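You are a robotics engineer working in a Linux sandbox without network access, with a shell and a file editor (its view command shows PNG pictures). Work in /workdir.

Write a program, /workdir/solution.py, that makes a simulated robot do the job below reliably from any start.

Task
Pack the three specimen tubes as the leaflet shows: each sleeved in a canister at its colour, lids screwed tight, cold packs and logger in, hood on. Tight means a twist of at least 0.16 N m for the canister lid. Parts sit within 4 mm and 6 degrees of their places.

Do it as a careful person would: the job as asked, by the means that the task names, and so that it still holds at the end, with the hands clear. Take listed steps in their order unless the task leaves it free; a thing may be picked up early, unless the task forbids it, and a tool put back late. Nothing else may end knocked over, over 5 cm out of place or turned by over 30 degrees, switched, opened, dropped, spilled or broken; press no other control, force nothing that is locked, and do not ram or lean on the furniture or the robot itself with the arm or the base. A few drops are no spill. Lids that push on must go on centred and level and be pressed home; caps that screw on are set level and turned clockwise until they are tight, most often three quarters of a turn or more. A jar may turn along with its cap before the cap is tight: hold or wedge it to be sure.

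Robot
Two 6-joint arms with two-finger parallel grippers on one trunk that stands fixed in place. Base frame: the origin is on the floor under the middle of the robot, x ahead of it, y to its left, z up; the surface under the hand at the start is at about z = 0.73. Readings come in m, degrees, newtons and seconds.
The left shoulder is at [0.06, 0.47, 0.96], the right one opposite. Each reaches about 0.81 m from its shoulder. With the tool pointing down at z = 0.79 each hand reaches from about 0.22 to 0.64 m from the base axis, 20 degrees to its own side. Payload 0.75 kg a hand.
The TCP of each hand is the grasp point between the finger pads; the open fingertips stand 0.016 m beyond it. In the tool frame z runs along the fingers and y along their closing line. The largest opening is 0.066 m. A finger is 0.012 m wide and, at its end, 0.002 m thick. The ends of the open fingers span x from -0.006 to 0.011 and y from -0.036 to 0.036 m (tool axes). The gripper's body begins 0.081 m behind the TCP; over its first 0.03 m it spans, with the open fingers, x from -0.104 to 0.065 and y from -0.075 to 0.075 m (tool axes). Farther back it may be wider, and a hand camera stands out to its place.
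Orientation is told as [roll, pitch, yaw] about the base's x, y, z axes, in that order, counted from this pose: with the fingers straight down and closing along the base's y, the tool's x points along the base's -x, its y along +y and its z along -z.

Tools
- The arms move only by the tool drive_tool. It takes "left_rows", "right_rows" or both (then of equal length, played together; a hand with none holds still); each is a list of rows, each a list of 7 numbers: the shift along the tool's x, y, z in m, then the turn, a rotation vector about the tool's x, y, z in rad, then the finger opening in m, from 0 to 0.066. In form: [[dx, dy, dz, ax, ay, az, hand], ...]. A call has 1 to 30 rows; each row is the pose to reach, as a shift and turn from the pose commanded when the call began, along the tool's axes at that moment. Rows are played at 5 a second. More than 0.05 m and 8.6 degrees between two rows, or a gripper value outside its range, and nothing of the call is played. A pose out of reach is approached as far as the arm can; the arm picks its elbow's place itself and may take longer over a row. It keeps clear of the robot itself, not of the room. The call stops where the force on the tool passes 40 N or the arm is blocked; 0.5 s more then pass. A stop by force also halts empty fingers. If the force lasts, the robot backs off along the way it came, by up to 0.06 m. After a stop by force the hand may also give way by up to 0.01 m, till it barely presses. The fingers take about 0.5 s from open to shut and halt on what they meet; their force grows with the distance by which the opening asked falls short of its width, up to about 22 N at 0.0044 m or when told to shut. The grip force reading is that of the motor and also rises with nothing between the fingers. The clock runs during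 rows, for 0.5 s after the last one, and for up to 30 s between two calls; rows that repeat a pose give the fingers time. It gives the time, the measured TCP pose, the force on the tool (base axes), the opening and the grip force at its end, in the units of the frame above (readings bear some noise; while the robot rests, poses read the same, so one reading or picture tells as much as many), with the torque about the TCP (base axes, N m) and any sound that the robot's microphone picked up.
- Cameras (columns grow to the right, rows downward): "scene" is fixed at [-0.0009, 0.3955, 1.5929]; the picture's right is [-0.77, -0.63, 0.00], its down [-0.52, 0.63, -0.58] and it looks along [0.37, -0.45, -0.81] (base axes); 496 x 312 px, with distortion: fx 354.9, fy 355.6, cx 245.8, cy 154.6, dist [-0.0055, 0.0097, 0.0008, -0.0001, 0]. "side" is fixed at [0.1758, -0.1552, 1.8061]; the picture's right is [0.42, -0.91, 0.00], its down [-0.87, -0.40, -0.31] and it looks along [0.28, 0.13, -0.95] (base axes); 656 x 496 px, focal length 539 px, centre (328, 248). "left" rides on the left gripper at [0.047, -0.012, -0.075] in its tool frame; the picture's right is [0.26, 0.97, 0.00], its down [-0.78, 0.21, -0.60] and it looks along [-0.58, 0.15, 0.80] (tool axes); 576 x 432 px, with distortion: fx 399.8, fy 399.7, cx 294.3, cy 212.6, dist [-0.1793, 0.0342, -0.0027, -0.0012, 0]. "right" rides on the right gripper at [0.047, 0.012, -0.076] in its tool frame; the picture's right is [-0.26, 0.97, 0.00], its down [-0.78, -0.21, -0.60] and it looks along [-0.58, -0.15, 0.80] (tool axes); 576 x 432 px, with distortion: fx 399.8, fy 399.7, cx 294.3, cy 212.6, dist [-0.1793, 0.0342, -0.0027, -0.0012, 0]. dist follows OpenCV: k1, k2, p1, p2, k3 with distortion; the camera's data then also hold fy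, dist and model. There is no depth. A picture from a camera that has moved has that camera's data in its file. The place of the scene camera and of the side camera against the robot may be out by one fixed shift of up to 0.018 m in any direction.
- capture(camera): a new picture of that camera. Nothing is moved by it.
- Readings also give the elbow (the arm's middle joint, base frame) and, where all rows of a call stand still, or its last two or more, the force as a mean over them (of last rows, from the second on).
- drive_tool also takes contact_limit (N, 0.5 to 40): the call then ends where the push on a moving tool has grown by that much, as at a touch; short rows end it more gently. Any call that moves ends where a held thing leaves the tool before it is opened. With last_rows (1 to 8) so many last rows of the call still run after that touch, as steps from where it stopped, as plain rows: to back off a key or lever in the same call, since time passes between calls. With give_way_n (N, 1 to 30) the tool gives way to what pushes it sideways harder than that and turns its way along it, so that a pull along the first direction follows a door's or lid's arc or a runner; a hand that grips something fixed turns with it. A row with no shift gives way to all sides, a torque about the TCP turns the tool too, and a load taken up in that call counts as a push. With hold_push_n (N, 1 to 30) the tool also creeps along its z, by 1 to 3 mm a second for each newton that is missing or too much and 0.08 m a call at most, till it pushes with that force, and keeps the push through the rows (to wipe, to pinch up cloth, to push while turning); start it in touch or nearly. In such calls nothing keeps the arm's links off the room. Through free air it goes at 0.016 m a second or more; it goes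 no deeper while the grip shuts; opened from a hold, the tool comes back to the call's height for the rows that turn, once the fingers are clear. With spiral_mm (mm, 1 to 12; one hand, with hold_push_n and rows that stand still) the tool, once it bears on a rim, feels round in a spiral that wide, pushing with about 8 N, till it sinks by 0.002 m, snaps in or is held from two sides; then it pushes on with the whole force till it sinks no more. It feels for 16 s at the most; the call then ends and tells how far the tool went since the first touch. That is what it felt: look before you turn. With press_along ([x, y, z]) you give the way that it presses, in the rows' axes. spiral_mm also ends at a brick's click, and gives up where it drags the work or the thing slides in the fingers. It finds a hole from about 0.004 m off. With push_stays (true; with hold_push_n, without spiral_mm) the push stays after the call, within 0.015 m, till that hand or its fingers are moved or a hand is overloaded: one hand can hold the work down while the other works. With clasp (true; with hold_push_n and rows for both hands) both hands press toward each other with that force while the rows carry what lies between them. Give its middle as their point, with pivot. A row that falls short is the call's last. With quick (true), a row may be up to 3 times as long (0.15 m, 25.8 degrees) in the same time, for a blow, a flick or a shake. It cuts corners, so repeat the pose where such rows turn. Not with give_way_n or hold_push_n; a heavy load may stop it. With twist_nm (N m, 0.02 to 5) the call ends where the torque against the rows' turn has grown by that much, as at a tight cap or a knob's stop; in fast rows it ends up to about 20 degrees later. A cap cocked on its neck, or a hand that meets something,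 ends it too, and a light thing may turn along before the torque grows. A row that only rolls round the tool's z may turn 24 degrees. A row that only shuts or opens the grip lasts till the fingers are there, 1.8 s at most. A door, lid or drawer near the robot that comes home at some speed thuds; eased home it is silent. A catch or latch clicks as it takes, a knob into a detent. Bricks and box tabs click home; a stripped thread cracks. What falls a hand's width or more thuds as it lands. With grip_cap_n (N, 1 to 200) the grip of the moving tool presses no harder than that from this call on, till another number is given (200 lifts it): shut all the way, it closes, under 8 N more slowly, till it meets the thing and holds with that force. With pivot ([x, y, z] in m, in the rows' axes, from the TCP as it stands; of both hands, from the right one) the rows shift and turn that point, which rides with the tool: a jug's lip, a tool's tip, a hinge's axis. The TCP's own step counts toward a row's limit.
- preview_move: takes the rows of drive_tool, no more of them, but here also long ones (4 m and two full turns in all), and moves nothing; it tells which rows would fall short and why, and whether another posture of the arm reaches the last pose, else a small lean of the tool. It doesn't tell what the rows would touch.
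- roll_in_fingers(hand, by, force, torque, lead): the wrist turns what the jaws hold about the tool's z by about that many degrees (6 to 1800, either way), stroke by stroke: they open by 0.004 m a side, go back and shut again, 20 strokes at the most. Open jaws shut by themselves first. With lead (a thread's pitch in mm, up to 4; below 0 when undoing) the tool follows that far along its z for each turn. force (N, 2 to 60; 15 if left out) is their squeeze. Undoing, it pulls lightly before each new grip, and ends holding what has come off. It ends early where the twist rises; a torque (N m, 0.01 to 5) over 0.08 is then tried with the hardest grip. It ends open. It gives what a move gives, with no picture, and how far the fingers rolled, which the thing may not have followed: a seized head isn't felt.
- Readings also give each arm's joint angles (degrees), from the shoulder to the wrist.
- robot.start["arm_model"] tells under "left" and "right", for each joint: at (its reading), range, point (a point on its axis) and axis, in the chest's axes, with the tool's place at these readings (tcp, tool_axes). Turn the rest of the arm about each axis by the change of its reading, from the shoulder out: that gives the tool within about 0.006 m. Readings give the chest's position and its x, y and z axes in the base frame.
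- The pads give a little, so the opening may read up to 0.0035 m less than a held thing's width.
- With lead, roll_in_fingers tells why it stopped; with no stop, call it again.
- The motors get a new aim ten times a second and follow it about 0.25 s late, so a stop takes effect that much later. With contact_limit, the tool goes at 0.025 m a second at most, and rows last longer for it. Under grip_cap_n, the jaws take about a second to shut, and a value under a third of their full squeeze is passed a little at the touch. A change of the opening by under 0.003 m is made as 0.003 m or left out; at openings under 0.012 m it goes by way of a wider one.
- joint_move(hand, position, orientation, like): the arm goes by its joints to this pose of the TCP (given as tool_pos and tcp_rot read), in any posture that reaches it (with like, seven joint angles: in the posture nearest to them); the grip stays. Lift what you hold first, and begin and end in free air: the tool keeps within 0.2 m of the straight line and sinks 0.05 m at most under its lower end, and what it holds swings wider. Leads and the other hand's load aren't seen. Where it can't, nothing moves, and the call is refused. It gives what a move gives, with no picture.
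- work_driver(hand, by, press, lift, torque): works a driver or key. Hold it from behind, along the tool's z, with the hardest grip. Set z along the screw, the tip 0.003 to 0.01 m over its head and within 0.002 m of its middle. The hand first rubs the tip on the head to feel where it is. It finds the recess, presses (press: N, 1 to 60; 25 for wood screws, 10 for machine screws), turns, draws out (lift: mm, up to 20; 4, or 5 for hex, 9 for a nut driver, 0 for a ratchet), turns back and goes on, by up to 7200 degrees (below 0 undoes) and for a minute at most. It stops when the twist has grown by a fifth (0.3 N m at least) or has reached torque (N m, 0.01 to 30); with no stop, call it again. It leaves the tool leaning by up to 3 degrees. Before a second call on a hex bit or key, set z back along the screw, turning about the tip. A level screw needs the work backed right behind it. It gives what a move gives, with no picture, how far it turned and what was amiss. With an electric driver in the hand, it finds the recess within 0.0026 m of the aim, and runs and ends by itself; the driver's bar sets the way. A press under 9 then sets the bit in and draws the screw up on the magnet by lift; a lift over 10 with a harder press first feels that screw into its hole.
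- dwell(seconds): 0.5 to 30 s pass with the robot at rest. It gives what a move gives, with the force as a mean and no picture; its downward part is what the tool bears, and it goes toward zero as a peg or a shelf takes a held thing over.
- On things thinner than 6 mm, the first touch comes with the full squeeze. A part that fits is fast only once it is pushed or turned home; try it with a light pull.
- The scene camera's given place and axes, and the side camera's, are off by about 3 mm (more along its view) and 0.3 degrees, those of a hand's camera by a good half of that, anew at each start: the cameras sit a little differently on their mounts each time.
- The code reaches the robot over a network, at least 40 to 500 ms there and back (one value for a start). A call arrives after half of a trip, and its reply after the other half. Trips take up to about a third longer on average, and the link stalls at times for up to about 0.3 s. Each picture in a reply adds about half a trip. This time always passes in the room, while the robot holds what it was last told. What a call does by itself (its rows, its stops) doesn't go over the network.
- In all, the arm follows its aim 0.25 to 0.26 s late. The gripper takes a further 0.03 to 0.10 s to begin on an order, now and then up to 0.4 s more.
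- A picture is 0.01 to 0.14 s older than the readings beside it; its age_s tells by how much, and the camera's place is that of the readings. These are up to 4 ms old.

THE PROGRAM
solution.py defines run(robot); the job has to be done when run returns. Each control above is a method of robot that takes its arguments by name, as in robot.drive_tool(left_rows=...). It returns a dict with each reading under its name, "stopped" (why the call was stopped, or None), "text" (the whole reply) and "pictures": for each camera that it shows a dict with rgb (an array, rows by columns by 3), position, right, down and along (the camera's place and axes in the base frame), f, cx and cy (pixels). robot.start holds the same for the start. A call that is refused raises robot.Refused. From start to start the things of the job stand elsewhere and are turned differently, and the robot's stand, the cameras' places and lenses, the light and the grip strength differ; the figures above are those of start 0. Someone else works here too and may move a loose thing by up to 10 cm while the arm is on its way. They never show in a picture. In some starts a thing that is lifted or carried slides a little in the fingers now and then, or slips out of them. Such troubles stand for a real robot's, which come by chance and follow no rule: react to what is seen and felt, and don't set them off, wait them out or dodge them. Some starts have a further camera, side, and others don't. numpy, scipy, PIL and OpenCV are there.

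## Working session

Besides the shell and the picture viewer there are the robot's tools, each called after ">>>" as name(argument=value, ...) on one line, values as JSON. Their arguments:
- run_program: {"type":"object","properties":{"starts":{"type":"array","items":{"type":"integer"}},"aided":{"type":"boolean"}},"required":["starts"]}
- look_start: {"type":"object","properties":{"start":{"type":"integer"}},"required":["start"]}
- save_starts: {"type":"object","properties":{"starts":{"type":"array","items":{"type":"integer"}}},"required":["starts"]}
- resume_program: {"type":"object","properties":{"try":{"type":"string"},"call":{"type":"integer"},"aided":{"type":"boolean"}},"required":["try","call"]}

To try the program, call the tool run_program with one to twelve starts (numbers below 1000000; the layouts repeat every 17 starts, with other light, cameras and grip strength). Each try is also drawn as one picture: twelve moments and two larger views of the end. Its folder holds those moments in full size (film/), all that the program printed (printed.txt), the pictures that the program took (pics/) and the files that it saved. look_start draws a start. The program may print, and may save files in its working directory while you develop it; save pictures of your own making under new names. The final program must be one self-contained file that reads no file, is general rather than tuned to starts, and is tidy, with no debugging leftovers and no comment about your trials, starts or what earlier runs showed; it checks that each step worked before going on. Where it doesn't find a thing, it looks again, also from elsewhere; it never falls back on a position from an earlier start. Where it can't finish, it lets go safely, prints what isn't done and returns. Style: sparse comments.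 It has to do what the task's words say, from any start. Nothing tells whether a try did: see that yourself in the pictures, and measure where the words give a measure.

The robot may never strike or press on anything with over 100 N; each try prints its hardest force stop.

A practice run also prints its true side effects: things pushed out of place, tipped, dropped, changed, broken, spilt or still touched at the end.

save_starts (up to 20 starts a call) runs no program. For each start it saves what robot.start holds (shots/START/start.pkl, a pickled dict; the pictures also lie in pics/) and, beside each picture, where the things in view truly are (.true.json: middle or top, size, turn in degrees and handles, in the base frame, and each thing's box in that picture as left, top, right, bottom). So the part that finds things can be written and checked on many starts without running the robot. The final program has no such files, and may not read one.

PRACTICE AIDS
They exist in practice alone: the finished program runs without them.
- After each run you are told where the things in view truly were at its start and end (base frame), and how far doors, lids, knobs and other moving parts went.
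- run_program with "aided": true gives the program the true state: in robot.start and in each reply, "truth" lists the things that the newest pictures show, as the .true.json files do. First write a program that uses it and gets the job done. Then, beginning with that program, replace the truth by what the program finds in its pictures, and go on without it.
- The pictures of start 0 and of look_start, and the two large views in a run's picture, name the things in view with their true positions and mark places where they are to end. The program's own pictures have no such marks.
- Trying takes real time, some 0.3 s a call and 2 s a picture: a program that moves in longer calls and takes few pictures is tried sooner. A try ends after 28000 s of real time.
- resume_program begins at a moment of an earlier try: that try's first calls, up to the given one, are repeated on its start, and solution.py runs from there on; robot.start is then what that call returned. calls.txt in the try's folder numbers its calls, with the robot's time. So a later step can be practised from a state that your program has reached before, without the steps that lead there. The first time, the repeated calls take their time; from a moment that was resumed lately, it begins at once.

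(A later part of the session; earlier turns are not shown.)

```bash
cd /workdir && cat src/g_job.py
```

```text
# ---------------------------------------------------------------- looking about and moving

SIDES = (np.array([[-0.22, 0.15], [0.12, 0.49]]), np.array([[-0.25, -0.53], [0.08, -0.05]]))
NEEDED = {LID: 3, CANISTER: 3, SLEEVE: 3, **{kind: 1 for kind in TUBES.values()}, HOOD: 1, PACK: 4, LOGGER: 1}


def from_direction(direction, distance):
    """A taste for views along a direction and from a distance."""
    return lambda views, far, q: 6 * between(views, unit(direction)) ** 2 + ((far - distance) / 0.1) ** 2


def check(stopped):
    if stopped:
        raise Setback(stopped)


class Scout:
    """Moves the arms through free air and finds the parts."""

    def __init__(self, robot):
        world, score = find_bench(Picture(robot.start['pictures']['scene']))
        note('bench', show(world), round(score, 2))  #dev
        self.arms = self.left, self.right = [Arm(robot, name, world) for name in ('left', 'right')]
        self.left.other, self.right.other = self.right, self.left
        self.sight = Sight()
        self.planner = Planner(self.sight, self.arms)
        self.missing, self.misgrips = [], 0

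    def move(self, arm, goal, margin=0.02):
        """Goes to joint angles through free air; the other arm makes way, or leaves a margin free round the goal."""
        if np.isnan(goal).any():
            raise Setback(f'out of the {arm.name} arm\'s reach')
        for to_park in (arm.other, arm, arm.other, None):
            if self.travel(arm, goal, margin):
                return
            if to_park and self.travel(to_park, to_park.home) and to_park is not arm:
                margin = min(margin, 0.02)
        raise Setback(f'no free way for the {arm.name} arm')

    def travel(self, arm, goal, margin=0.02):
        """Goes to joint angles if the way is free."""
        if norm(goal - arm.q) > (0.03 if goal is arm.home else 0):
            arm.regain_track()
            rows = self.planner.route(arm, goal, margin)
            if rows is None:
                return False
            note('move', arm.name, len(rows), goal / DEG)  #dev
            check(arm.play(rows, free=True))
        return True

    def park(self, arm):
        self.move(arm, arm.home)

    def view(self, arm, target, taste):
        q = next(self.planner.vantages(arm, target, taste), None)
        if q is None:
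            raise Setback(f'no view for the {arm.name} hand')
        if not arm.part:
            arm.opening = FULL_OPEN
        self.move(arm, q)
        return self.sight.look(arm)

    def calibrate(self, arm):
        """Looks at the tray with the wrist in several postures."""
        pics = []
        for q4, q5, q6 in ((0, 80, 50), (35, 70, 10), (-25, 60, 100), (0, 100, -10), (20, 90, 80), (-30, 80, 30)):
            wrist = vec(q4 * -arm.side, q5, q6 * -arm.side) * DEG

            def taste(views, far, q):
                return (2 * between(views, -EZ) ** 2 + ((far - 0.28) / 0.1) ** 2
                        + 2 * norm((q[..., 3:] - wrist) * (1, 1.5, 0.8)) ** 2)

            pics.append(self.view(arm, vec(-0.02, 0.03 * arm.side, 0.05), taste))
            note('calibrate', arm.name, pics[-1].sure, round(pics[-1].support, 2), arm.q / DEG)  #dev
            if sum(pic.sure for pic in pics) == 4:
                return [pic for pic in pics if pic.sure]
        raise Setback(f'the {arm.name} camera does not find the tray')

    def scan(self, box, slant=vec(0, 0, 0), arm=None):
        """Pictures from above that between them show all of an area."""
        cells = grid(*(np.linspace(a, b, int((b - a) / 0.03) + 2) for a, b in box.T), [0.04])
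        around = cells[:, None] + grid((-0.025, 0.025), (-0.025, 0.025), [0])
        near = norm(cells[:, None] - cells) < 0.1
        need, pics = np.ones(len(cells)), []
        while len(pics) < 7 and (near @ need).max() > (2.5 if pics else 0):
            k = (near @ need * need).argmax()
            target = np.average(cells, 0, near[k] * need)
            hand = arm or (self.left if target[1] > 0 else self.right)
            pic = self.view(hand, target, from_direction(slant - EZ, 0.35))
            eye = pic.T[:3, 3]
            hidden = trace(pic.screens, eye, unit(around.reshape(-1, 3) - eye))[2].reshape(-1, 4) >= 0
            need[(pic.within(pic.project(around)) & ~hidden).all(1)] = 0
            need[near[k]] *= 0.7
            pics.append(pic)
        return pics

    def lack(self, kind):
        return NEEDED[kind] - sum(part.kind is kind for part in self.sight.parts)

    def hunt(self, kinds, pics, box=ZONE, tumbled=True):
        """Adds the parts that are lacking: first those in their racks, then standing, lying and tumbled ones."""
        sight = self.sight
        stages = [lambda kind: sight.hunt_at_home(kind, self.lack(kind), pics),
                  lambda kind: sight.hunt(kind, self.lack(kind), pics, kind.ups[:1], box),
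                  lambda kind: sight.hunt(kind, self.lack(kind), pics, kind.ups[1:], box),
                  lambda kind: sight.hunt_tumbled(kind, pics, box) if tumbled and kind is not HOOD else []]
        for stage, kind in itertools.product(stages, kinds):
            for part in stage(kind) if self.lack(kind) else ():
                note('found', kind.name, show(part.T), round(part.merit, 2))  #dev
                sight.turn_about(part, pics)

    def survey(self):
        """Calibrates both arms and finds what there is; returns the colours of the pockets."""
        self.park(self.left)
        of_tray, pics = [], []
        for arm, side in ((self.right, SIDES[1]), (self.left, SIDES[0])):
            of_tray += self.calibrate(arm)
            pics += self.scan(side, arm=arm)
            self.park(arm)
        labels = self.sight.read_labels(of_tray)
        self.hunt(NEEDED, pics, tumbled=False)
        self.search()
        self.planner.unseen = []
        return labels

    def search(self):
        """Looks for lacking parts all over the bench, from several directions."""
        halves = np.clip(ZONE, (-1, -0.02), (1, 1)), np.clip(ZONE, (-1, -1), (1, 0.02))
        for slant, half in itertools.product((vec(0, 0, 0), vec(0.3, 0, 0), vec(-0.1, 0.3, 0)), halves):
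            lacking = [kind for kind in NEEDED if self.lack(kind)]
            if lacking:
                note('search', [kind.name for kind in lacking], half.ravel())  #dev
                self.hunt(lacking, self.scan(half, slant), half + [[-0.03], [0.03]], tumbled=slant.any())

    def lose(self, part):
        note('lose', part.kind.name, show(part.T))  #dev
        self.sight.parts.remove(part)
        self.missing.append(part)

    def views_of(self, target, slant=vec(0, 0.35, 0)):
        """Close pictures of a place from two directions."""
        arm = self.left if target[1] > 0 else self.right
        return [self.view(arm, target, from_direction(vec(0.15, 0, -1) + way, 0.25)) for way in (-slant, slant)]

    def inspect(self, part):
        """Makes sure of how a part lies from close by; one on its side is seen from its ends or from its sides."""
        kind, pics = part.kind, []
        for _ in range(2):
            axis = part.T[:3, 2]
            slant = axis * (1, 1, 0) if kind.round else 0.7 * np.cross(axis, EZ)
            pics += self.views_of(part.at, slant) if abs(axis[2]) < 0.7 else self.views_of(part.at)
            self.sight.parts.remove(part)
            part = self.sight.reconsider(part, pics)
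            note('inspect', kind.name, part and (show(part.T), round(part.merit, 2)))  #dev
            if not part:
                return
            self.sight.turn_about(part, pics)
            if np.all(part.odds[1:] < -0.5) and abs(axis @ part.T[:3, 2]) > 0.8:
                break
        part.vague = False

    def find_again(self):
        """Looks for the lost parts: below where they were last, round about, and then everywhere."""
        while self.missing:
            lost = self.missing[0]
            box = np.clip(lost.at[:2] + [[-0.12], [0.12]], *ZONE)
            self.planner.unseen = [Body(slab(*(box.T / MM), 0, 100, SLATE))]
            try:
                if self.lack(lost.kind):
                    pics = self.views_of(np.r_[lost.at[:2], min(lost.at[2], ground(lost.at) + 0.03)])
                    if not self.sight.hunt_below(lost, pics):
                        self.hunt([lost.kind], pics + self.scan(box), box + [[-0.03], [0.03]])
                        self.search()
            finally:
                self.planner.unseen = []
            self.missing.pop(0)


# ---------------------------------------------------------------- handling the parts

SQUEEZE = {SLEEVE: 10}
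ELBOW_ROOM = 0.09
SLIPS = ((0, 7), (10, 0), (-10, 0), (0, 14), (20, 4), (-20, 4), (0, 21), (33, 4), (-33, 4))
SEATED = covariance((1, 1, 3), 1.5)
NUDGED = covariance((0.8, 0.8, 0.2), (0.15, 0.15, 0.4))
SLEEVE_SEAT, TUBE_SEAT, LID_SET, LID_TIGHT = 28, 34, 81.8, 76.5
THREAD_TURN, TWIST, LID_OPENING = 720 * DEG, 0.25, 0.062


def held_doubt(tool, part):
    """How a part may sit in the fingers: it slides along the pads and pivots between them."""
    R = tool[:3, :3]
    J = np.hstack([np.vstack([R, 0 * R]), twists(R.T, tool[:3, 3], part.at)])
    return J @ covariance((2.5, 1.2, 2.5), (1.2, 4, 1.5)) @ J.T


def held_fit(sight, part, pics, tool, beliefs):
    """Fits a held part from where it is believed to be, and from where it may have slid or swung to."""
    starts = beliefs + [shifted(turned(beliefs[-1], tool[:3, 3], rot(tool[:3, 1] * pivot * DEG)), -slide * MM * EZ)
                        for pivot, slide in SLIPS]
    return sight.best_fit(part, pics, starts, held_doubt(tool, part), 0.04 if len(pics) > 1 else 0.15)


def seat(place, kind, floor, R=EYE):
    return pose(vec(*place, floor) * MM + kind.half * EZ, R)


class Handler(Scout):
    """Picks parts up, passes them on and puts them in."""

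    def grasp(self, arm, part, way):
        """Shuts the fingers and checks that the part is between them."""
        arm.set_fingers(0, SQUEEZE.get(part.kind, 200))
        note('grasp', part.kind.name, round(arm.width / MM, 1))  #dev
        if not -0.005 < arm.width - way.width < 0.003:
            arm.set_fingers(way.opening)
            return False
        tool = arm.tool()
        part.T = shifted(part.T, tool[:3, 1] * (tool[:3, 1] @ (tool[:3, 3] - part.at)))
        arm.take(part)
        return True

    def measure(self, arm, pics):
        """Finds from pictures how the part sits in the hand; returns how far its foot was from where it was thought."""
        part, tool = arm.part, arm.tool()
        before = part.T
        beliefs = [before] if arm.hold is arm.first_hold else [before, tool @ arm.first_hold]
        merit = held_fit(self.sight, part, pics, tool, beliefs)
        note('measure', part.kind.name, len(pics), round(merit, 2), part.seen, mmdeg(gap(part.T, before)), show(part.T))  #dev
        if merit < (0.2 if len(pics) > 1 else 0.45):
            part.T = before
        flipped = merit > 0.35 and self.sight.turn_about(part, pics)
        arm.take(part)
        if flipped:
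            arm.first_hold = arm.hold
            raise Setback(f'the {part.kind.name} is the other way round')
        if merit < (0.28 if len(pics) > 1 else 0.19) and part.seen > 60 and part.kind is not HOOD and self.misgrips < 2:
            self.misgrips += 1
            self.set_down(arm)
            raise Setback(f'the {part.kind.name} did not sit in the fingers as it should')
        return norm(apply(part.T - before, -part.kind.half * EZ))

    def straddle(self, arm, part, T):
        """Comes down round a part as wide as the fingers open: one goes first and pushes it clear of the other.

        The one that is nearer to the table's edge leads if it can.
        """
        found = []
        for outward in (T[:3, 1], -T[:3, 1]):
            tip = apply(T, FINGERTIP) + FULL_OPEN / 2 * outward
            rolled = shifted(turned(T, tip, rot(unit(np.cross(EZ, outward)) * 8.5 * DEG)), 0.001 * EZ)
            poses = [shifted(rolled, d) for d in (0.004 * outward + 0.016 * EZ, 0.004 * outward, -0.0015 * outward)]
            poses += [shifted(T, d) for d in (-0.004 * outward, -0.004 * (outward + EZ))]
            if arm.reaches(poses):
                room = clearance(*arm.spheres(arm.solve(np.array(poses[:3])), FULL_OPEN),
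                                 [p for p in self.sight.parts if p is not part] + RACKS, 0.006).min()
                found.append((over((0.006 - room) / 0.002) + np.clip(tip[0] / MM - TABLE_FRONT, 0, 100) / 20, poses))
        note('straddle', [round(float(f[0]), 1) for f in found])  #dev
        if not found:
            raise Setback(f'no room for the {arm.name} hand at the {part.kind.name}')
        check(arm.trail(min(found, key=lambda f: f[0])[1], 0.005))
        return arm.miss(T, FINGERTIP)[2] > -0.002

    def pick(self, part, way):
        arm, planned = way.arm, part.T
        arm.opening = way.opening
        back = self.planner.way_back(arm, way.T @ way.grip, way.opening, part)
        self.move(arm, arm.solve(back), ELBOW_ROOM)
        pic = self.sight.look(arm)
        merit = self.sight.merit(part, [pic], covariance((3, 3, 1), (1, 1, 4)))
        note('pick', part.kind.name, arm.name, round(merit, 2), part.seen, mmdeg(gap(part.T, planned)), show(part.T), 'tilt', round(between((way.T @ way.grip)[:3, 2], -EZ) / DEG))  #dev
        if merit < 0.25:
            part.T = planned
            if part.seen > 20:
                self.lose(part)
                raise Setback(f'the {part.kind.name} is no longer where it was')
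        for other in self.sight.gone(pic):
            self.lose(other)
        if self.missing:
            raise Setback('something has been moved')
        T = part.T @ inv(planned) @ way.T @ way.grip
        if way.width < FULL_OPEN - 0.003:
            check(arm.glide(T, 0.01, free=True))
            around = True
        else:
            around = self.straddle(arm, part, T)
        note('at grip', mmdeg(gap(arm.tool(), T)), arm.force)  #dev
        if not (around and self.grasp(arm, part, way)):
            self.lose(part)
            arm.glide(back)
            raise Setback(f'missed the {part.kind.name}')
        check(arm.glide(shifted(arm.tool(), (way.goal.depth + HOVER) * EZ), 0.01))
        self.measure(arm, [self.sight.look(arm)])

    def hand_over(self, part, way):
        giver, taker = way.arm.other, way.arm
        self.move(giver, giver.solve(way.T @ inv(giver.hold)), 0.04)
        taker.opening = way.opening
        self.move(taker, taker.solve(backed(part.T @ way.grip, 0.06)), 0.004)
        self.measure(giver, [self.sight.look(taker), self.sight.look(giver)])
        back = taker.tool()
        check(taker.glide(part.T @ way.grip, 0.008, free=True))
        if not self.grasp(taker, part, way):
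            taker.glide(back)
            raise Setback(f'missed the {part.kind.name} in the other hand')
        giver.give_up()
        giver.set_fingers(giver.width + 0.014)
        start = giver.tool()
        for length in (0.06, 0.075, 0.09):
< truncated lines 312-361 >
...tool_at(0)[:3, 2], -EZ) / DEG))  #dev
        for attempt in range(3):
            for _ in range(3):
                pics = [self.sight.look(eye) for eye in eyes]
                if goal.inside in self.sight.parts:
                    self.sight.follow(goal.inside, pics, NUDGED)
                    note('  inside', show(goal.inside.T))  #dev
                if self.measure(arm, pics) < 0.003:
                    break
                check(arm.glide(tool_at(hover), free=True))
            around = 0.0018 * rz((np.arange(4) * 90 + 45 * attempt) * DEG)[:, :, 0]
            if any(enters(aside) for aside in [0, *around[:4 * attempt]]):
                if way.rise >= goal.snug - 0.013 or sinks(way.rise):
                    break
            check(arm.glide(tool_at(hover)))
            arm.regain_track()
        else:
            raise Setback(f'the {kind.name} does not go in')
        part.goal = goal
        self.let_go(arm, way.opening)
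        self.locate(part, [self.sight.look(eye) for eye in eyes], way.rise)

    def let_go(self, arm, opening):
        part = arm.part
        arm.set_fingers(opening)
        arm.give_up()
        check(arm.glide(self.planner.way_back(arm, arm.tool(), opening, part, shy=True)))

    def locate(self, part, pics, highest):
        """Finds a part that was left at its goal, or up to some height above it."""
        left, seated = part.T, part.goal.seated(part)
        starts = [shifted(seated, height * EZ) for height in np.arange(0, highest + 0.012, 0.007)] + [left]
        merit = self.sight.best_fit(part, pics, starts, SEATED)
        note('left', part.kind.name, round(merit, 2), part.seen, mmdeg(gap(part.T, seated)))  #dev
        if merit < 0.4 or not part.goal.holds(part):
            merit = self.sight.best_fit(part, pics + self.views_of(part.at), starts, SEATED)
            note('left again', part.kind.name, round(merit, 2), part.seen, mmdeg(gap(part.T, seated)))  #dev
        if merit < 0.27:
            part.T = left
            self.lose(part)
            raise Setback(f'the {part.kind.name} is not where it was left')

    def press(self, part):
        """Pushes a part that stands proud of its seat down with the shut fingertips."""
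        top, travel = apply(part.T, part.kind.half * np.sign(part.T[2, 2]) * EZ), part.goal.offset(part)[1]
        arm, arm.opening, (above, down) = self.planner.poke(part, [top + 0.03 * EZ, top - travel * EZ])
        self.move(arm, arm.solve(above), ELBOW_ROOM)
        arm.glide(shifted(down, -0.005 * EZ), 0.006)
        note('press', part.kind.name, round(travel / MM), arm.miss(down, FINGERTIP) / MM, arm.force)  #dev
        check(arm.glide(above))
        self.locate(part, self.views_of(part.at), travel)

    def shove(self, part, shift):
        """Slides a lying part with a fingertip."""
        way = unit(shift)
        face = part.at - np.abs(way @ part.T[:3, :3]) @ part.shape.hi * way + 0.002 * EZ
        face[2] = max(face[2], ground(face - 0.006 * way) + 0.005)
        points = [face - 0.022 * way + 0.03 * EZ, face - 0.022 * way, face + shift - 0.006 * way]
        arm, arm.opening, (above, start, _) = self.planner.poke(part, points, (0, 1, -1))
        fingers = apply(shifted(start, np.arange(30)[:, None] * MM * way), finger_points(arm.opening))
        end = shifted(start, shift + np.argmax(clearance(fingers, 0.0, [part]) < 0.5 * MM) * MM * way)
        note('shove', shift / MM, arm.name, arm.opening, show(start), mmdeg(gap(end, start)))  #dev
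        self.move(arm, arm.solve(above), ELBOW_ROOM)
        self.lose(part)
        check(arm.trail([start, end, shifted(end, -0.006 * way), shifted(end, 0.035 * EZ - 0.006 * way)], 0.006))

    def stand_up(self, part):
        """Draws the top of a leaning cold pack back over its foot with the shut fingertips."""
        lean = part.T[:3, 2] * np.sign(part.T[2, 2])
        top = part.at + PACK.half * lean + 0.003 * unit(EZ - lean[2] * lean)
        arm, arm.opening, (above, _) = self.planner.poke(part, [top + 0.03 * EZ, top])
        lower = shifted(above, -np.arange(40)[:, None] * MM * EZ)
        touch = lower[np.argmax(clearance(apply(lower, finger_points(0)), 0.0, [part]) < 0)]
        arc = [shifted(touch, (unit(lean + share * (EZ - lean)) - lean) * (0.06, 0.06, 0.035) - 0.006 * EZ)
               for share in (0, 0.35, 0.7, 1)]
        note('stand up', arm.name, show(part.T), show(touch), round(between(touch[:3, 2], -EZ) / DEG))  #dev
        self.move(arm, arm.solve(above), ELBOW_ROOM)
        self.lose(part)
        check(arm.trail(arc + [shifted(arc[-1], 0.03 * EZ)], 0.005))

    def recover(self):
        """After a setback: notes what has left the fingers, and lifts the hands clear."""
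        for arm in self.arms:
            part = arm.part
            if part:
                arm.set_fingers(0, SQUEEZE.get(part.kind, 200))
                if arm.width < 0.008:
                    arm.give_up()
                    self.lose(part)
            if arm.adrift:
                T = self.planner.raised(arm, arm.q, 0.05)
                if T is not None:
                    arm.glide(T)

    def persist(self, action, *args, tries=8):
        """Repeats an action until it gives a result; gives up after so many setbacks."""
        for _ in range(4 * tries):
            try:
                self.find_again()
                result = action(*args)
                if result:
                    return result
            except Setback as setback:
                note('SETBACK', setback)  #dev
                tries -= 1
                self.recover()
                if not tries:
                    raise
        raise Setback('no progress')

    def bring(self, kind, goal, rank=lambda part: abs(part.at[1]), tries=8):
        """Takes a loose part of a kind to a goal, and returns it once it sits there."""
        barred, pressed, shoved, chosen = [], [], [], []

        def advance():
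            loose = sorted((p for p in self.sight.parts if p.kind is kind and not p.placed),
                           key=lambda p: (not p.holder, norm((p.at - goal.T[:3, 3])[:2]) > 0.06, p not in chosen, rank(p)))
            if not loose:
                self.search()
                raise Setback(f'no {kind.name} is to be seen')
            part = loose[0]
            if not part.holder:
                for vague in (p for p in loose if p.vague):
                    return self.inspect(vague)
                beside, above, _ = goal.offset(part)
                if goal.holds(part):
                    part.goal, part.placed = goal, True
                    return part
                if beside < 0.008 and 0 < above < goal.snug - 0.004 and not kind.stands and len(pressed) < 2:
                    part.goal = goal
                    pressed.append(part)
                    return self.press(part)
                shift = self.planner.slide_for(part)
                if shift is not None and len(shoved) <= len(barred) + 1:
                    shoved.append(part)
                    return self.shove(part, shift)
            for part in loose[:1] if part.holder else loose:
                plan = self.planner.plan(part, goal, barred)
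                if plan.take:
                    chosen[:] = [part]
                    return self.carry_out(part, plan, barred)
            self.loosen(loose)
            raise Setback(f'no {kind.name} can be brought')

        self.planner.slack, self.misgrips = 0.0, 0
        return self.persist(advance, tries=tries)

    def loosen(self, parts):
        """When no part can be brought: allows tighter grips, has the parts looked at anew, and then shifts one."""
        self.planner.slack += 0.0015
        part = parts[round(self.planner.slack / 0.0015) % len(parts)]
        if self.planner.slack < 0.002:
            for part in parts:
                part.vague = not part.holder
        elif parts[0].holder:
            self.set_down(parts[0].holder)
        elif part.kind is PACK and abs(part.T[2, 1]) > 0.85:
            self.shove(part, self.planner.escape_for(part))
        elif part.kind is PACK and abs(part.T[2, 1]) > 0.3:
            self.stand_up(part)

    def carry_out(self, part, plan, barred):
        """Does the next stage of a plan; a grip that fails is added to barred."""
        note('plan', part.kind.name, round(plan.cost, 1), 'held' * bool(part.holder), 'meet' if plan.meet else 'goal' if plan.leave.goal.inside else 'spot')  #dev
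        try:
            if not part.holder:
                self.pick(part, plan.take)
            elif plan.meet:
                self.hand_over(part, plan.meet)
            else:
                self.put(part, plan.leave)
        except Setback:
            barred.append(plan.take)
            raise

    def set_down(self, arm):
        """Lowers what a hand holds onto the freest place that it reaches, whichever way up it is, and lets go."""
        part = arm.part
        T = self.planner.lay_down(arm)
        self.move(arm, arm.solve(shifted(T, 0.03 * EZ)), ELBOW_ROOM)
        arm.glide(T, 0.006)
        self.let_go(arm, min(arm.width + 0.014, FULL_OPEN))
        self.lose(part)


# ---------------------------------------------------------------- the job

class Packer(Handler):
    def twist(self, arm, path, limit):
        """Plays a stroke in short calls; returns why it ended early, or None."""
        for rows in np.array_split(path, len(path) // 8 + 1):
            stopped = arm.play(rows, slight=0.5 * DEG, twist_nm=limit)
            if stopped or abs(arm.moment[2]) > limit + 0.1:
                return stopped or 'the torque is high'
        return None

    def turn(self, lid, angle):
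        """Turns a lid clockwise by an angle, or back if that is negative; returns the turn and if it met resistance."""
        arm, tools = self.planner.stroke(lid)
        tools = tools[:int(abs(angle) / STROKE_STEP) + 2][::1 if angle > 0 else -1]
        arm.opening = LID_OPENING
        self.park(arm.other)
        self.move(arm, arm.solve(shifted(tools[0], STROKE_LIFT * EZ)))
        planned = lid.at
        self.sight.follow(lid, [self.sight.look(arm)], SEATED)
        tools = shifted(tools, (lid.at - planned) * (1, 1, 0))
        forth, back = arm.solve(shifted(tools[1:], -0.004 * np.sign(angle) * EZ)), arm.solve(tools[-2::-1])
        if np.isnan(forth + back).any():
            raise Setback('the lid is out of reach')
        check(arm.settle(tools[0]))
        done, stopped = 0.0, None
        while not stopped and done < abs(angle):
            if done:
                check(arm.play(back))
            arm.set_fingers(0)
            start = arm.tool()
            gripped = abs(arm.width - 0.051) < 0.005
            stopped = self.twist(arm, forth, TWIST if angle > 0 else 2 * TWIST) if gripped else 'missed the lid'
            done += max(abs(gap(arm.tool(), start)[5]), DEG)
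            note('stroke', arm.name, 'tilt', round(between(start[:3, 2], -EZ) / DEG), round(done / DEG), round(arm.width / MM, 1), mmdeg(gap(arm.tool(), start))[:3], arm.moment, (stopped or '')[:60])  #dev
            arm.set_fingers(LID_OPENING)
        check(arm.glide(shifted(arm.tool(), STROKE_LIFT * EZ)))
        self.sight.best_fit(lid, [self.sight.look(arm)], [shifted(lid.T, -k * MM * EZ) for k in (0, 3, 6)], SEATED, 0)
        note('lid', show(lid.T))  #dev
        if stopped and 'torque' not in stopped:
            raise Setback(stopped)
        return done, bool(stopped)

    def close(self, canister):
        """Sets a lid on a canister and screws it down until it withstands the twist from a fresh grip."""
        goal = Goal(seat(canister.at[:2] / MM, LID, LID_SET), 0.042, 0.0, canister, snug=0.009)
        for _ in range(3):
            lid, total, firm = self.bring(LID, goal), 0.0, False
            while total < 1.6 * THREAD_TURN:
                angle = 30 * DEG if firm else max(THREAD_TURN - total, 0) + 90 * DEG
                done, firm = self.persist(self.turn, lid, angle, tries=3)
                total += done
                if firm and done < 25 * DEG:
                    if total > 0.85 * THREAD_TURN or lid.at[2] - LID.half < (LID_TIGHT + 1.5) * MM:
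                        return
                    break
            self.persist(self.turn, lid, -min(total, THREAD_TURN) - 60 * DEG, tries=3)
            lid.placed = False
            self.persist(self.take_off, lid)
        raise Setback('the lid does not screw down')

    def take_off(self, lid):
        plan = self.planner.plan(lid, lid.goal)
        if not plan.take:
            raise Setback('the lid cannot be taken off')
        self.pick(lid, plan.take)
        return True

    def steps(self):
        """Does the steps of the leaflet; yields the name of each before it is begun."""
        yield 'finding the parts'
        labels, tray = self.persist(self.survey, tries=3), self.sight.tray
        pockets = list(zip(POCKETS, labels))[::-1]
        yield 'canisters in the pockets'
        canisters = [self.bring(CANISTER, Goal(seat(place, CANISTER, TRAY_FLOOR), 0.035, 0.012, tray))
                     for place, _ in pockets]
        yield 'sleeves in the canisters'
        sleeves = [self.bring(SLEEVE, Goal(seat(c.at[:2] / MM, SLEEVE, SLEEVE_SEAT), 0.063, 0.02, c)) for c in canisters]
        yield 'tubes in the sleeves'
        for sleeve, (_, colour) in zip(sleeves, pockets):
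            self.bring(TUBES[colour], Goal(seat(sleeve.at[:2] / MM, TUBES[colour], TUBE_SEAT), 0.07, 0.02, sleeve))
        yield 'lids screwed tight'
        for canister in canisters:
            self.close(canister)
        yield 'cold packs in'
        for place in sorted(SLOTS, key=lambda p: (-p[1], -p[0])):
            self.bring(PACK, Goal(seat(place, PACK, TRAY_FLOOR, ACROSS), 0.035, 0.024, tray, lean=True),
                       lambda part: abs(part.T[2, 2]) > 0.5)
        yield 'logger in'
        self.bring(LOGGER, Goal(seat(LOGGER_SLOT, LOGGER, TRAY_FLOOR, ACROSS), 0.035, 0.02, tray))
        yield 'hood on'
        self.bring(HOOD, Goal(seat((0, 0), HOOD, LEDGE, ACROSS.T), 0.09, 0.0, tray, snug=0.015))

    def withdraw(self, arm):
        if arm.part:
            self.set_down(arm)
        self.missing = []
        self.park(arm)
        return True


STEPS = ['finding the parts', 'canisters in the pockets', 'sleeves in the canisters', 'tubes in the sleeves',
         'lids screwed tight', 'cold packs in', 'logger in', 'hood on']


def run(robot):
    packer, step = Packer(robot), STEPS[0]
    try:
        for step in packer.steps():
            note('STEP', step)  #dev
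        print('Packed: all steps are done.')
    except Setback as setback:
        print(f'Stopped ({setback}). Not done: {", ".join(STEPS[STEPS.index(step):])}.')
    packer.missing = []
    for arm in packer.arms:
        try:
            packer.persist(packer.withdraw, arm, tries=2)
        except Setback as setback:
            print(f'The {arm.name} arm stays where it is: {setback}.')
```

```bash
cd /workdir && sed -n 310,363p src/g_job.py; cat x10.py; cat src/z_dev.py
```

```text
        start = giver.tool()
        for length in (0.06, 0.075, 0.09):
            check(giver.glide(backed(start, length)))
            room = clearance(apply(giver.tool(), finger_points(giver.width)), 0.0, [part])
            note('  gave', round(room / MM), giver.force)  #dev
            if room > 0.006:
                break
        self.measure(taker, [self.sight.look(taker), self.sight.look(giver)])

    def post_watcher(self, arm, target, postures):
        """Brings the other hand's camera to where it sees target from the side; False if it can't get there."""
        closing = unit(arm.tool()[:3, 1] * (1, 1, 0))
        watcher, distance = arm.other, 0.14 + 1.3 * arm.part.shape.radius

        def taste(views, far, q):
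            across = 1 - (unit(views * (1, 1, 0)) @ closing) ** 2
            return 8 * (between(views, -EZ) - 55 * DEG) ** 2 + 1.2 * across + ((far - distance) / 0.1) ** 2

        watcher.opening = FULL_OPEN
        bodies = [body for q in postures for body in arm.bodies(q)]
        return any(self.travel(watcher, q) for q in self.planner.vantages(watcher, target, taste, bodies))

    def put(self, part, way):
        """Lowers the part into its place under the eyes of both hands, and lets go."""
        arm, goal, kind = way.arm, way.goal, part.kind

        def tool_at(height, aside=0):
            """The tool's pose with the part so high above its seat."""
            shift = (height - way.rise) * goal.way_out(way.T) + goal.drift(kind) + aside
            return shifted(way.T, shift) @ inv(arm.hold)

        def sinks(height, aside=0):
            stopped = arm.glide(tool_at(height, aside), 0.005)
            short = arm.miss(tool_at(height, aside), apply(arm.hold, -kind.half * EZ))
            note('  down to', round(height / MM), 'miss', short / MM, arm.force, stopped)  #dev
            if stopped and 'left the tool' in stopped:
                raise Setback(stopped)
            return not stopped and short[2] > -0.006

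        def enters(aside):
            check(arm.settle(tool_at(goal.snug + 0.006, aside), apply(arm.hold, -kind.half * EZ)))
            return sinks(max(way.rise, goal.snug - 0.013), aside)

        hover, watched = goal.depth + HOVER, False
        if goal.inside:
            self.move(arm, arm.solve(tool_at(hover)), 0.03)
            postures = [arm.q, arm.solve(tool_at(way.rise)), arm.solve(backed(tool_at(way.rise), 0.04))]
            watched = self.post_watcher(arm, goal.mouth(kind) + 0.015 * EZ, postures)
        if not watched:
            self.move(arm, arm.solve(tool_at(hover)), ELBOW_ROOM)
        eyes = [arm, arm.other] if watched else [arm]
        note('put', kind.name, arm.name, len(eyes), show(way.T), 'rise', round(way.rise / MM), 'tilt', round(between(tool_at(0)[:3, 2], -EZ) / DEG))  #dev
        for attempt in range(3):
            for _ in range(3):
_pick = Handler.pick
DROPPED = []
def pick(self, part, way):
    _pick(self, part, way)
    if not DROPPED:
        DROPPED.append(part)
        arm = way.arm
        rng = np.random.default_rng(int(abs(arm.q).sum() * 1e6))
        T = self.planner.raised(arm, arm.q, rng.uniform(0.01, 0.04))
        if T is not None: arm.glide(shifted(T, rng.uniform(0.002, 0.006) * EX * (1 if rng.random() < 0.8 else -1.5)))
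        note('INJECT', part.kind.name, show(part.T))
        arm.set_fingers(min(arm.width + 0.008, FULL_OPEN)); arm.set_fingers(arm.opening)
        T = self.planner.raised(arm, arm.q, 0.03)
        if T is not None: arm.glide(T)
        arm.lose_track()
        raise Setback('injected: the held thing left the tool')
Handler.pick = pick
def steps(self):
    yield 'finding the parts'
    labels, tray = self.persist(self.survey, tries=3), self.sight.tray
    def attempt(*a, **k):
        DROPPED.clear()
        try: return self.bring(*a, tries=5, **k)
        except Setback as e:
            note('FAILED', a[0].name, e); print('FAILED', a[0].name, e)
            for arm in self.arms:
                try: self.persist(self.withdraw, arm, tries=2)
                except Setback as e: print('stuck', e); raise
    yield 'canisters in the pockets'
    for place in sorted(SLOTS, key=lambda p: (-p[1], -p[0])):
        attempt(PACK, Goal(seat(place, PACK, TRAY_FLOOR, ACROSS), 0.035, 0.024, tray, lean=True), lambda part: abs(part.T[2, 2]) > 0.95)
    attempt(LOGGER, Goal(seat(LOGGER_SLOT, LOGGER, TRAY_FLOOR, ACROSS), 0.035, 0.02, tray))
Packer.steps = steps
# ---- dev only
import pickle, time, os, sys
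np.set_printoptions(precision=2, suppress=True, linewidth=200)
NOTES = []
def note(*a):
    s = ' '.join(str(x) for x in a); NOTES.append(s)
    if os.environ.get('V'): print(s)
def show(T):
    e = Rotation.from_matrix(T[:3, :3])
    return '(%.1f %.1f %.1f | yaw %.1f tilt %.1f)' % (*(T[:3, 3] / MM), math.atan2(T[1, 0], T[0, 0]) / DEG, between(T[:3, 2], EZ) / DEG)
def mmdeg(d): return np.round(np.r_[d[:3] / MM, d[3:] / DEG], 1)
def overlay(sight, pic, chosen=None, s=1.5):
    im = cv2.resize(pic.rgb[..., ::-1].copy(), None, fx=s, fy=s, interpolation=cv2.INTER_CUBIC)
    B = sight.bodies(pic, *(chosen or []))
    for ch, col in ((sight.fixtures, (255, 255, 0)), (chosen or sight.parts, (255, 0, 255))):
        if ch:
            for u in Outline(pic, B, ch, 4.0).uv: cv2.circle(im, tuple(np.round(((u + 0.5) * s - 0.5) * 8).astype(int).tolist()), 6, col, -1, cv2.LINE_AA, 3)
    return im
class Rec:
    def __init__(self, robot):
        self.r, self.start, self.Refused, self.log = robot, robot.start, robot.Refused, []
    def __getattr__(self, name):
        def f(**k):
            try: rep = getattr(self.r, name)(**k)
            except self.Refused as e:
                self.log.append((name, k, str(e))); note('REFUSED', name, e); raise
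            c = dict(rep); c['pictures'] = {n: {a: b for a, b in p.items() if a != 'rgb'} for n, p in (rep.get('pictures') or {}).items()}
            self.log.append((name, k, c)); NOTES.append('#%d %s %s' % (len(self.log), name, k.get('camera') or rep.get('stopped') or ''))
            return rep
        return f
class Done(BaseException): pass
class Replay:
    class Refused(Exception): pass
    def __init__(self, folder):
        import glob
        self.start, self.log = pickle.load(open(folder + '/log.pkl', 'rb')); self.i = 0
        files = sorted(glob.glob(folder + '/pics/*.png'), key=lambda f: int(f.split('/')[-1].split('_')[0]))
        files = [f for f in files if not f.split('/')[-1].startswith('000_')]
        self.files = dict(zip([i for i, l in enumerate(self.log) if l[0] == 'capture'], files)); self.stop = 1e9
    def reply(self, i):
        n, k, rep = self.log[i]
        if n == 'capture': rep['pictures'][k['camera']]['rgb'] = cv2.imread(self.files[i])[..., ::-1]
        return rep
    def __getattr__(self, name):
        def f(**k):
            if self.i >= min(len(self.log), self.stop): raise Done('end')
            n, k0, rep = self.log[self.i]
            if n != name or set(k) != set(k0): raise Done('diverged at %d: %s %s vs %s %s' % (self.i + 1, name, list(k), n, list(k0)))
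            self.i += 1
            if isinstance(rep, str): raise self.Refused(rep)
            return self.reply(self.i - 1)
        return f
def recorded(main):
    def run(robot):
        import traceback
        r = Rec(robot); t = time.process_time()
        try: main(r)
        except Exception as e: print('CRASH', repr(e)[:100]); NOTES.append(traceback.format_exc())
        finally:
            pickle.dump((dict(robot.start), r.log), open('log.pkl', 'wb')); open('notes.txt', 'w').write('\n'.join(NOTES) + '\n')
            print('cpu %.0f' % (time.process_time() - t), 'setbacks', sum('SETBACK' in n for n in NOTES))
    return run
if 'run' in globals(): run_final = run; run = recorded(run)
```

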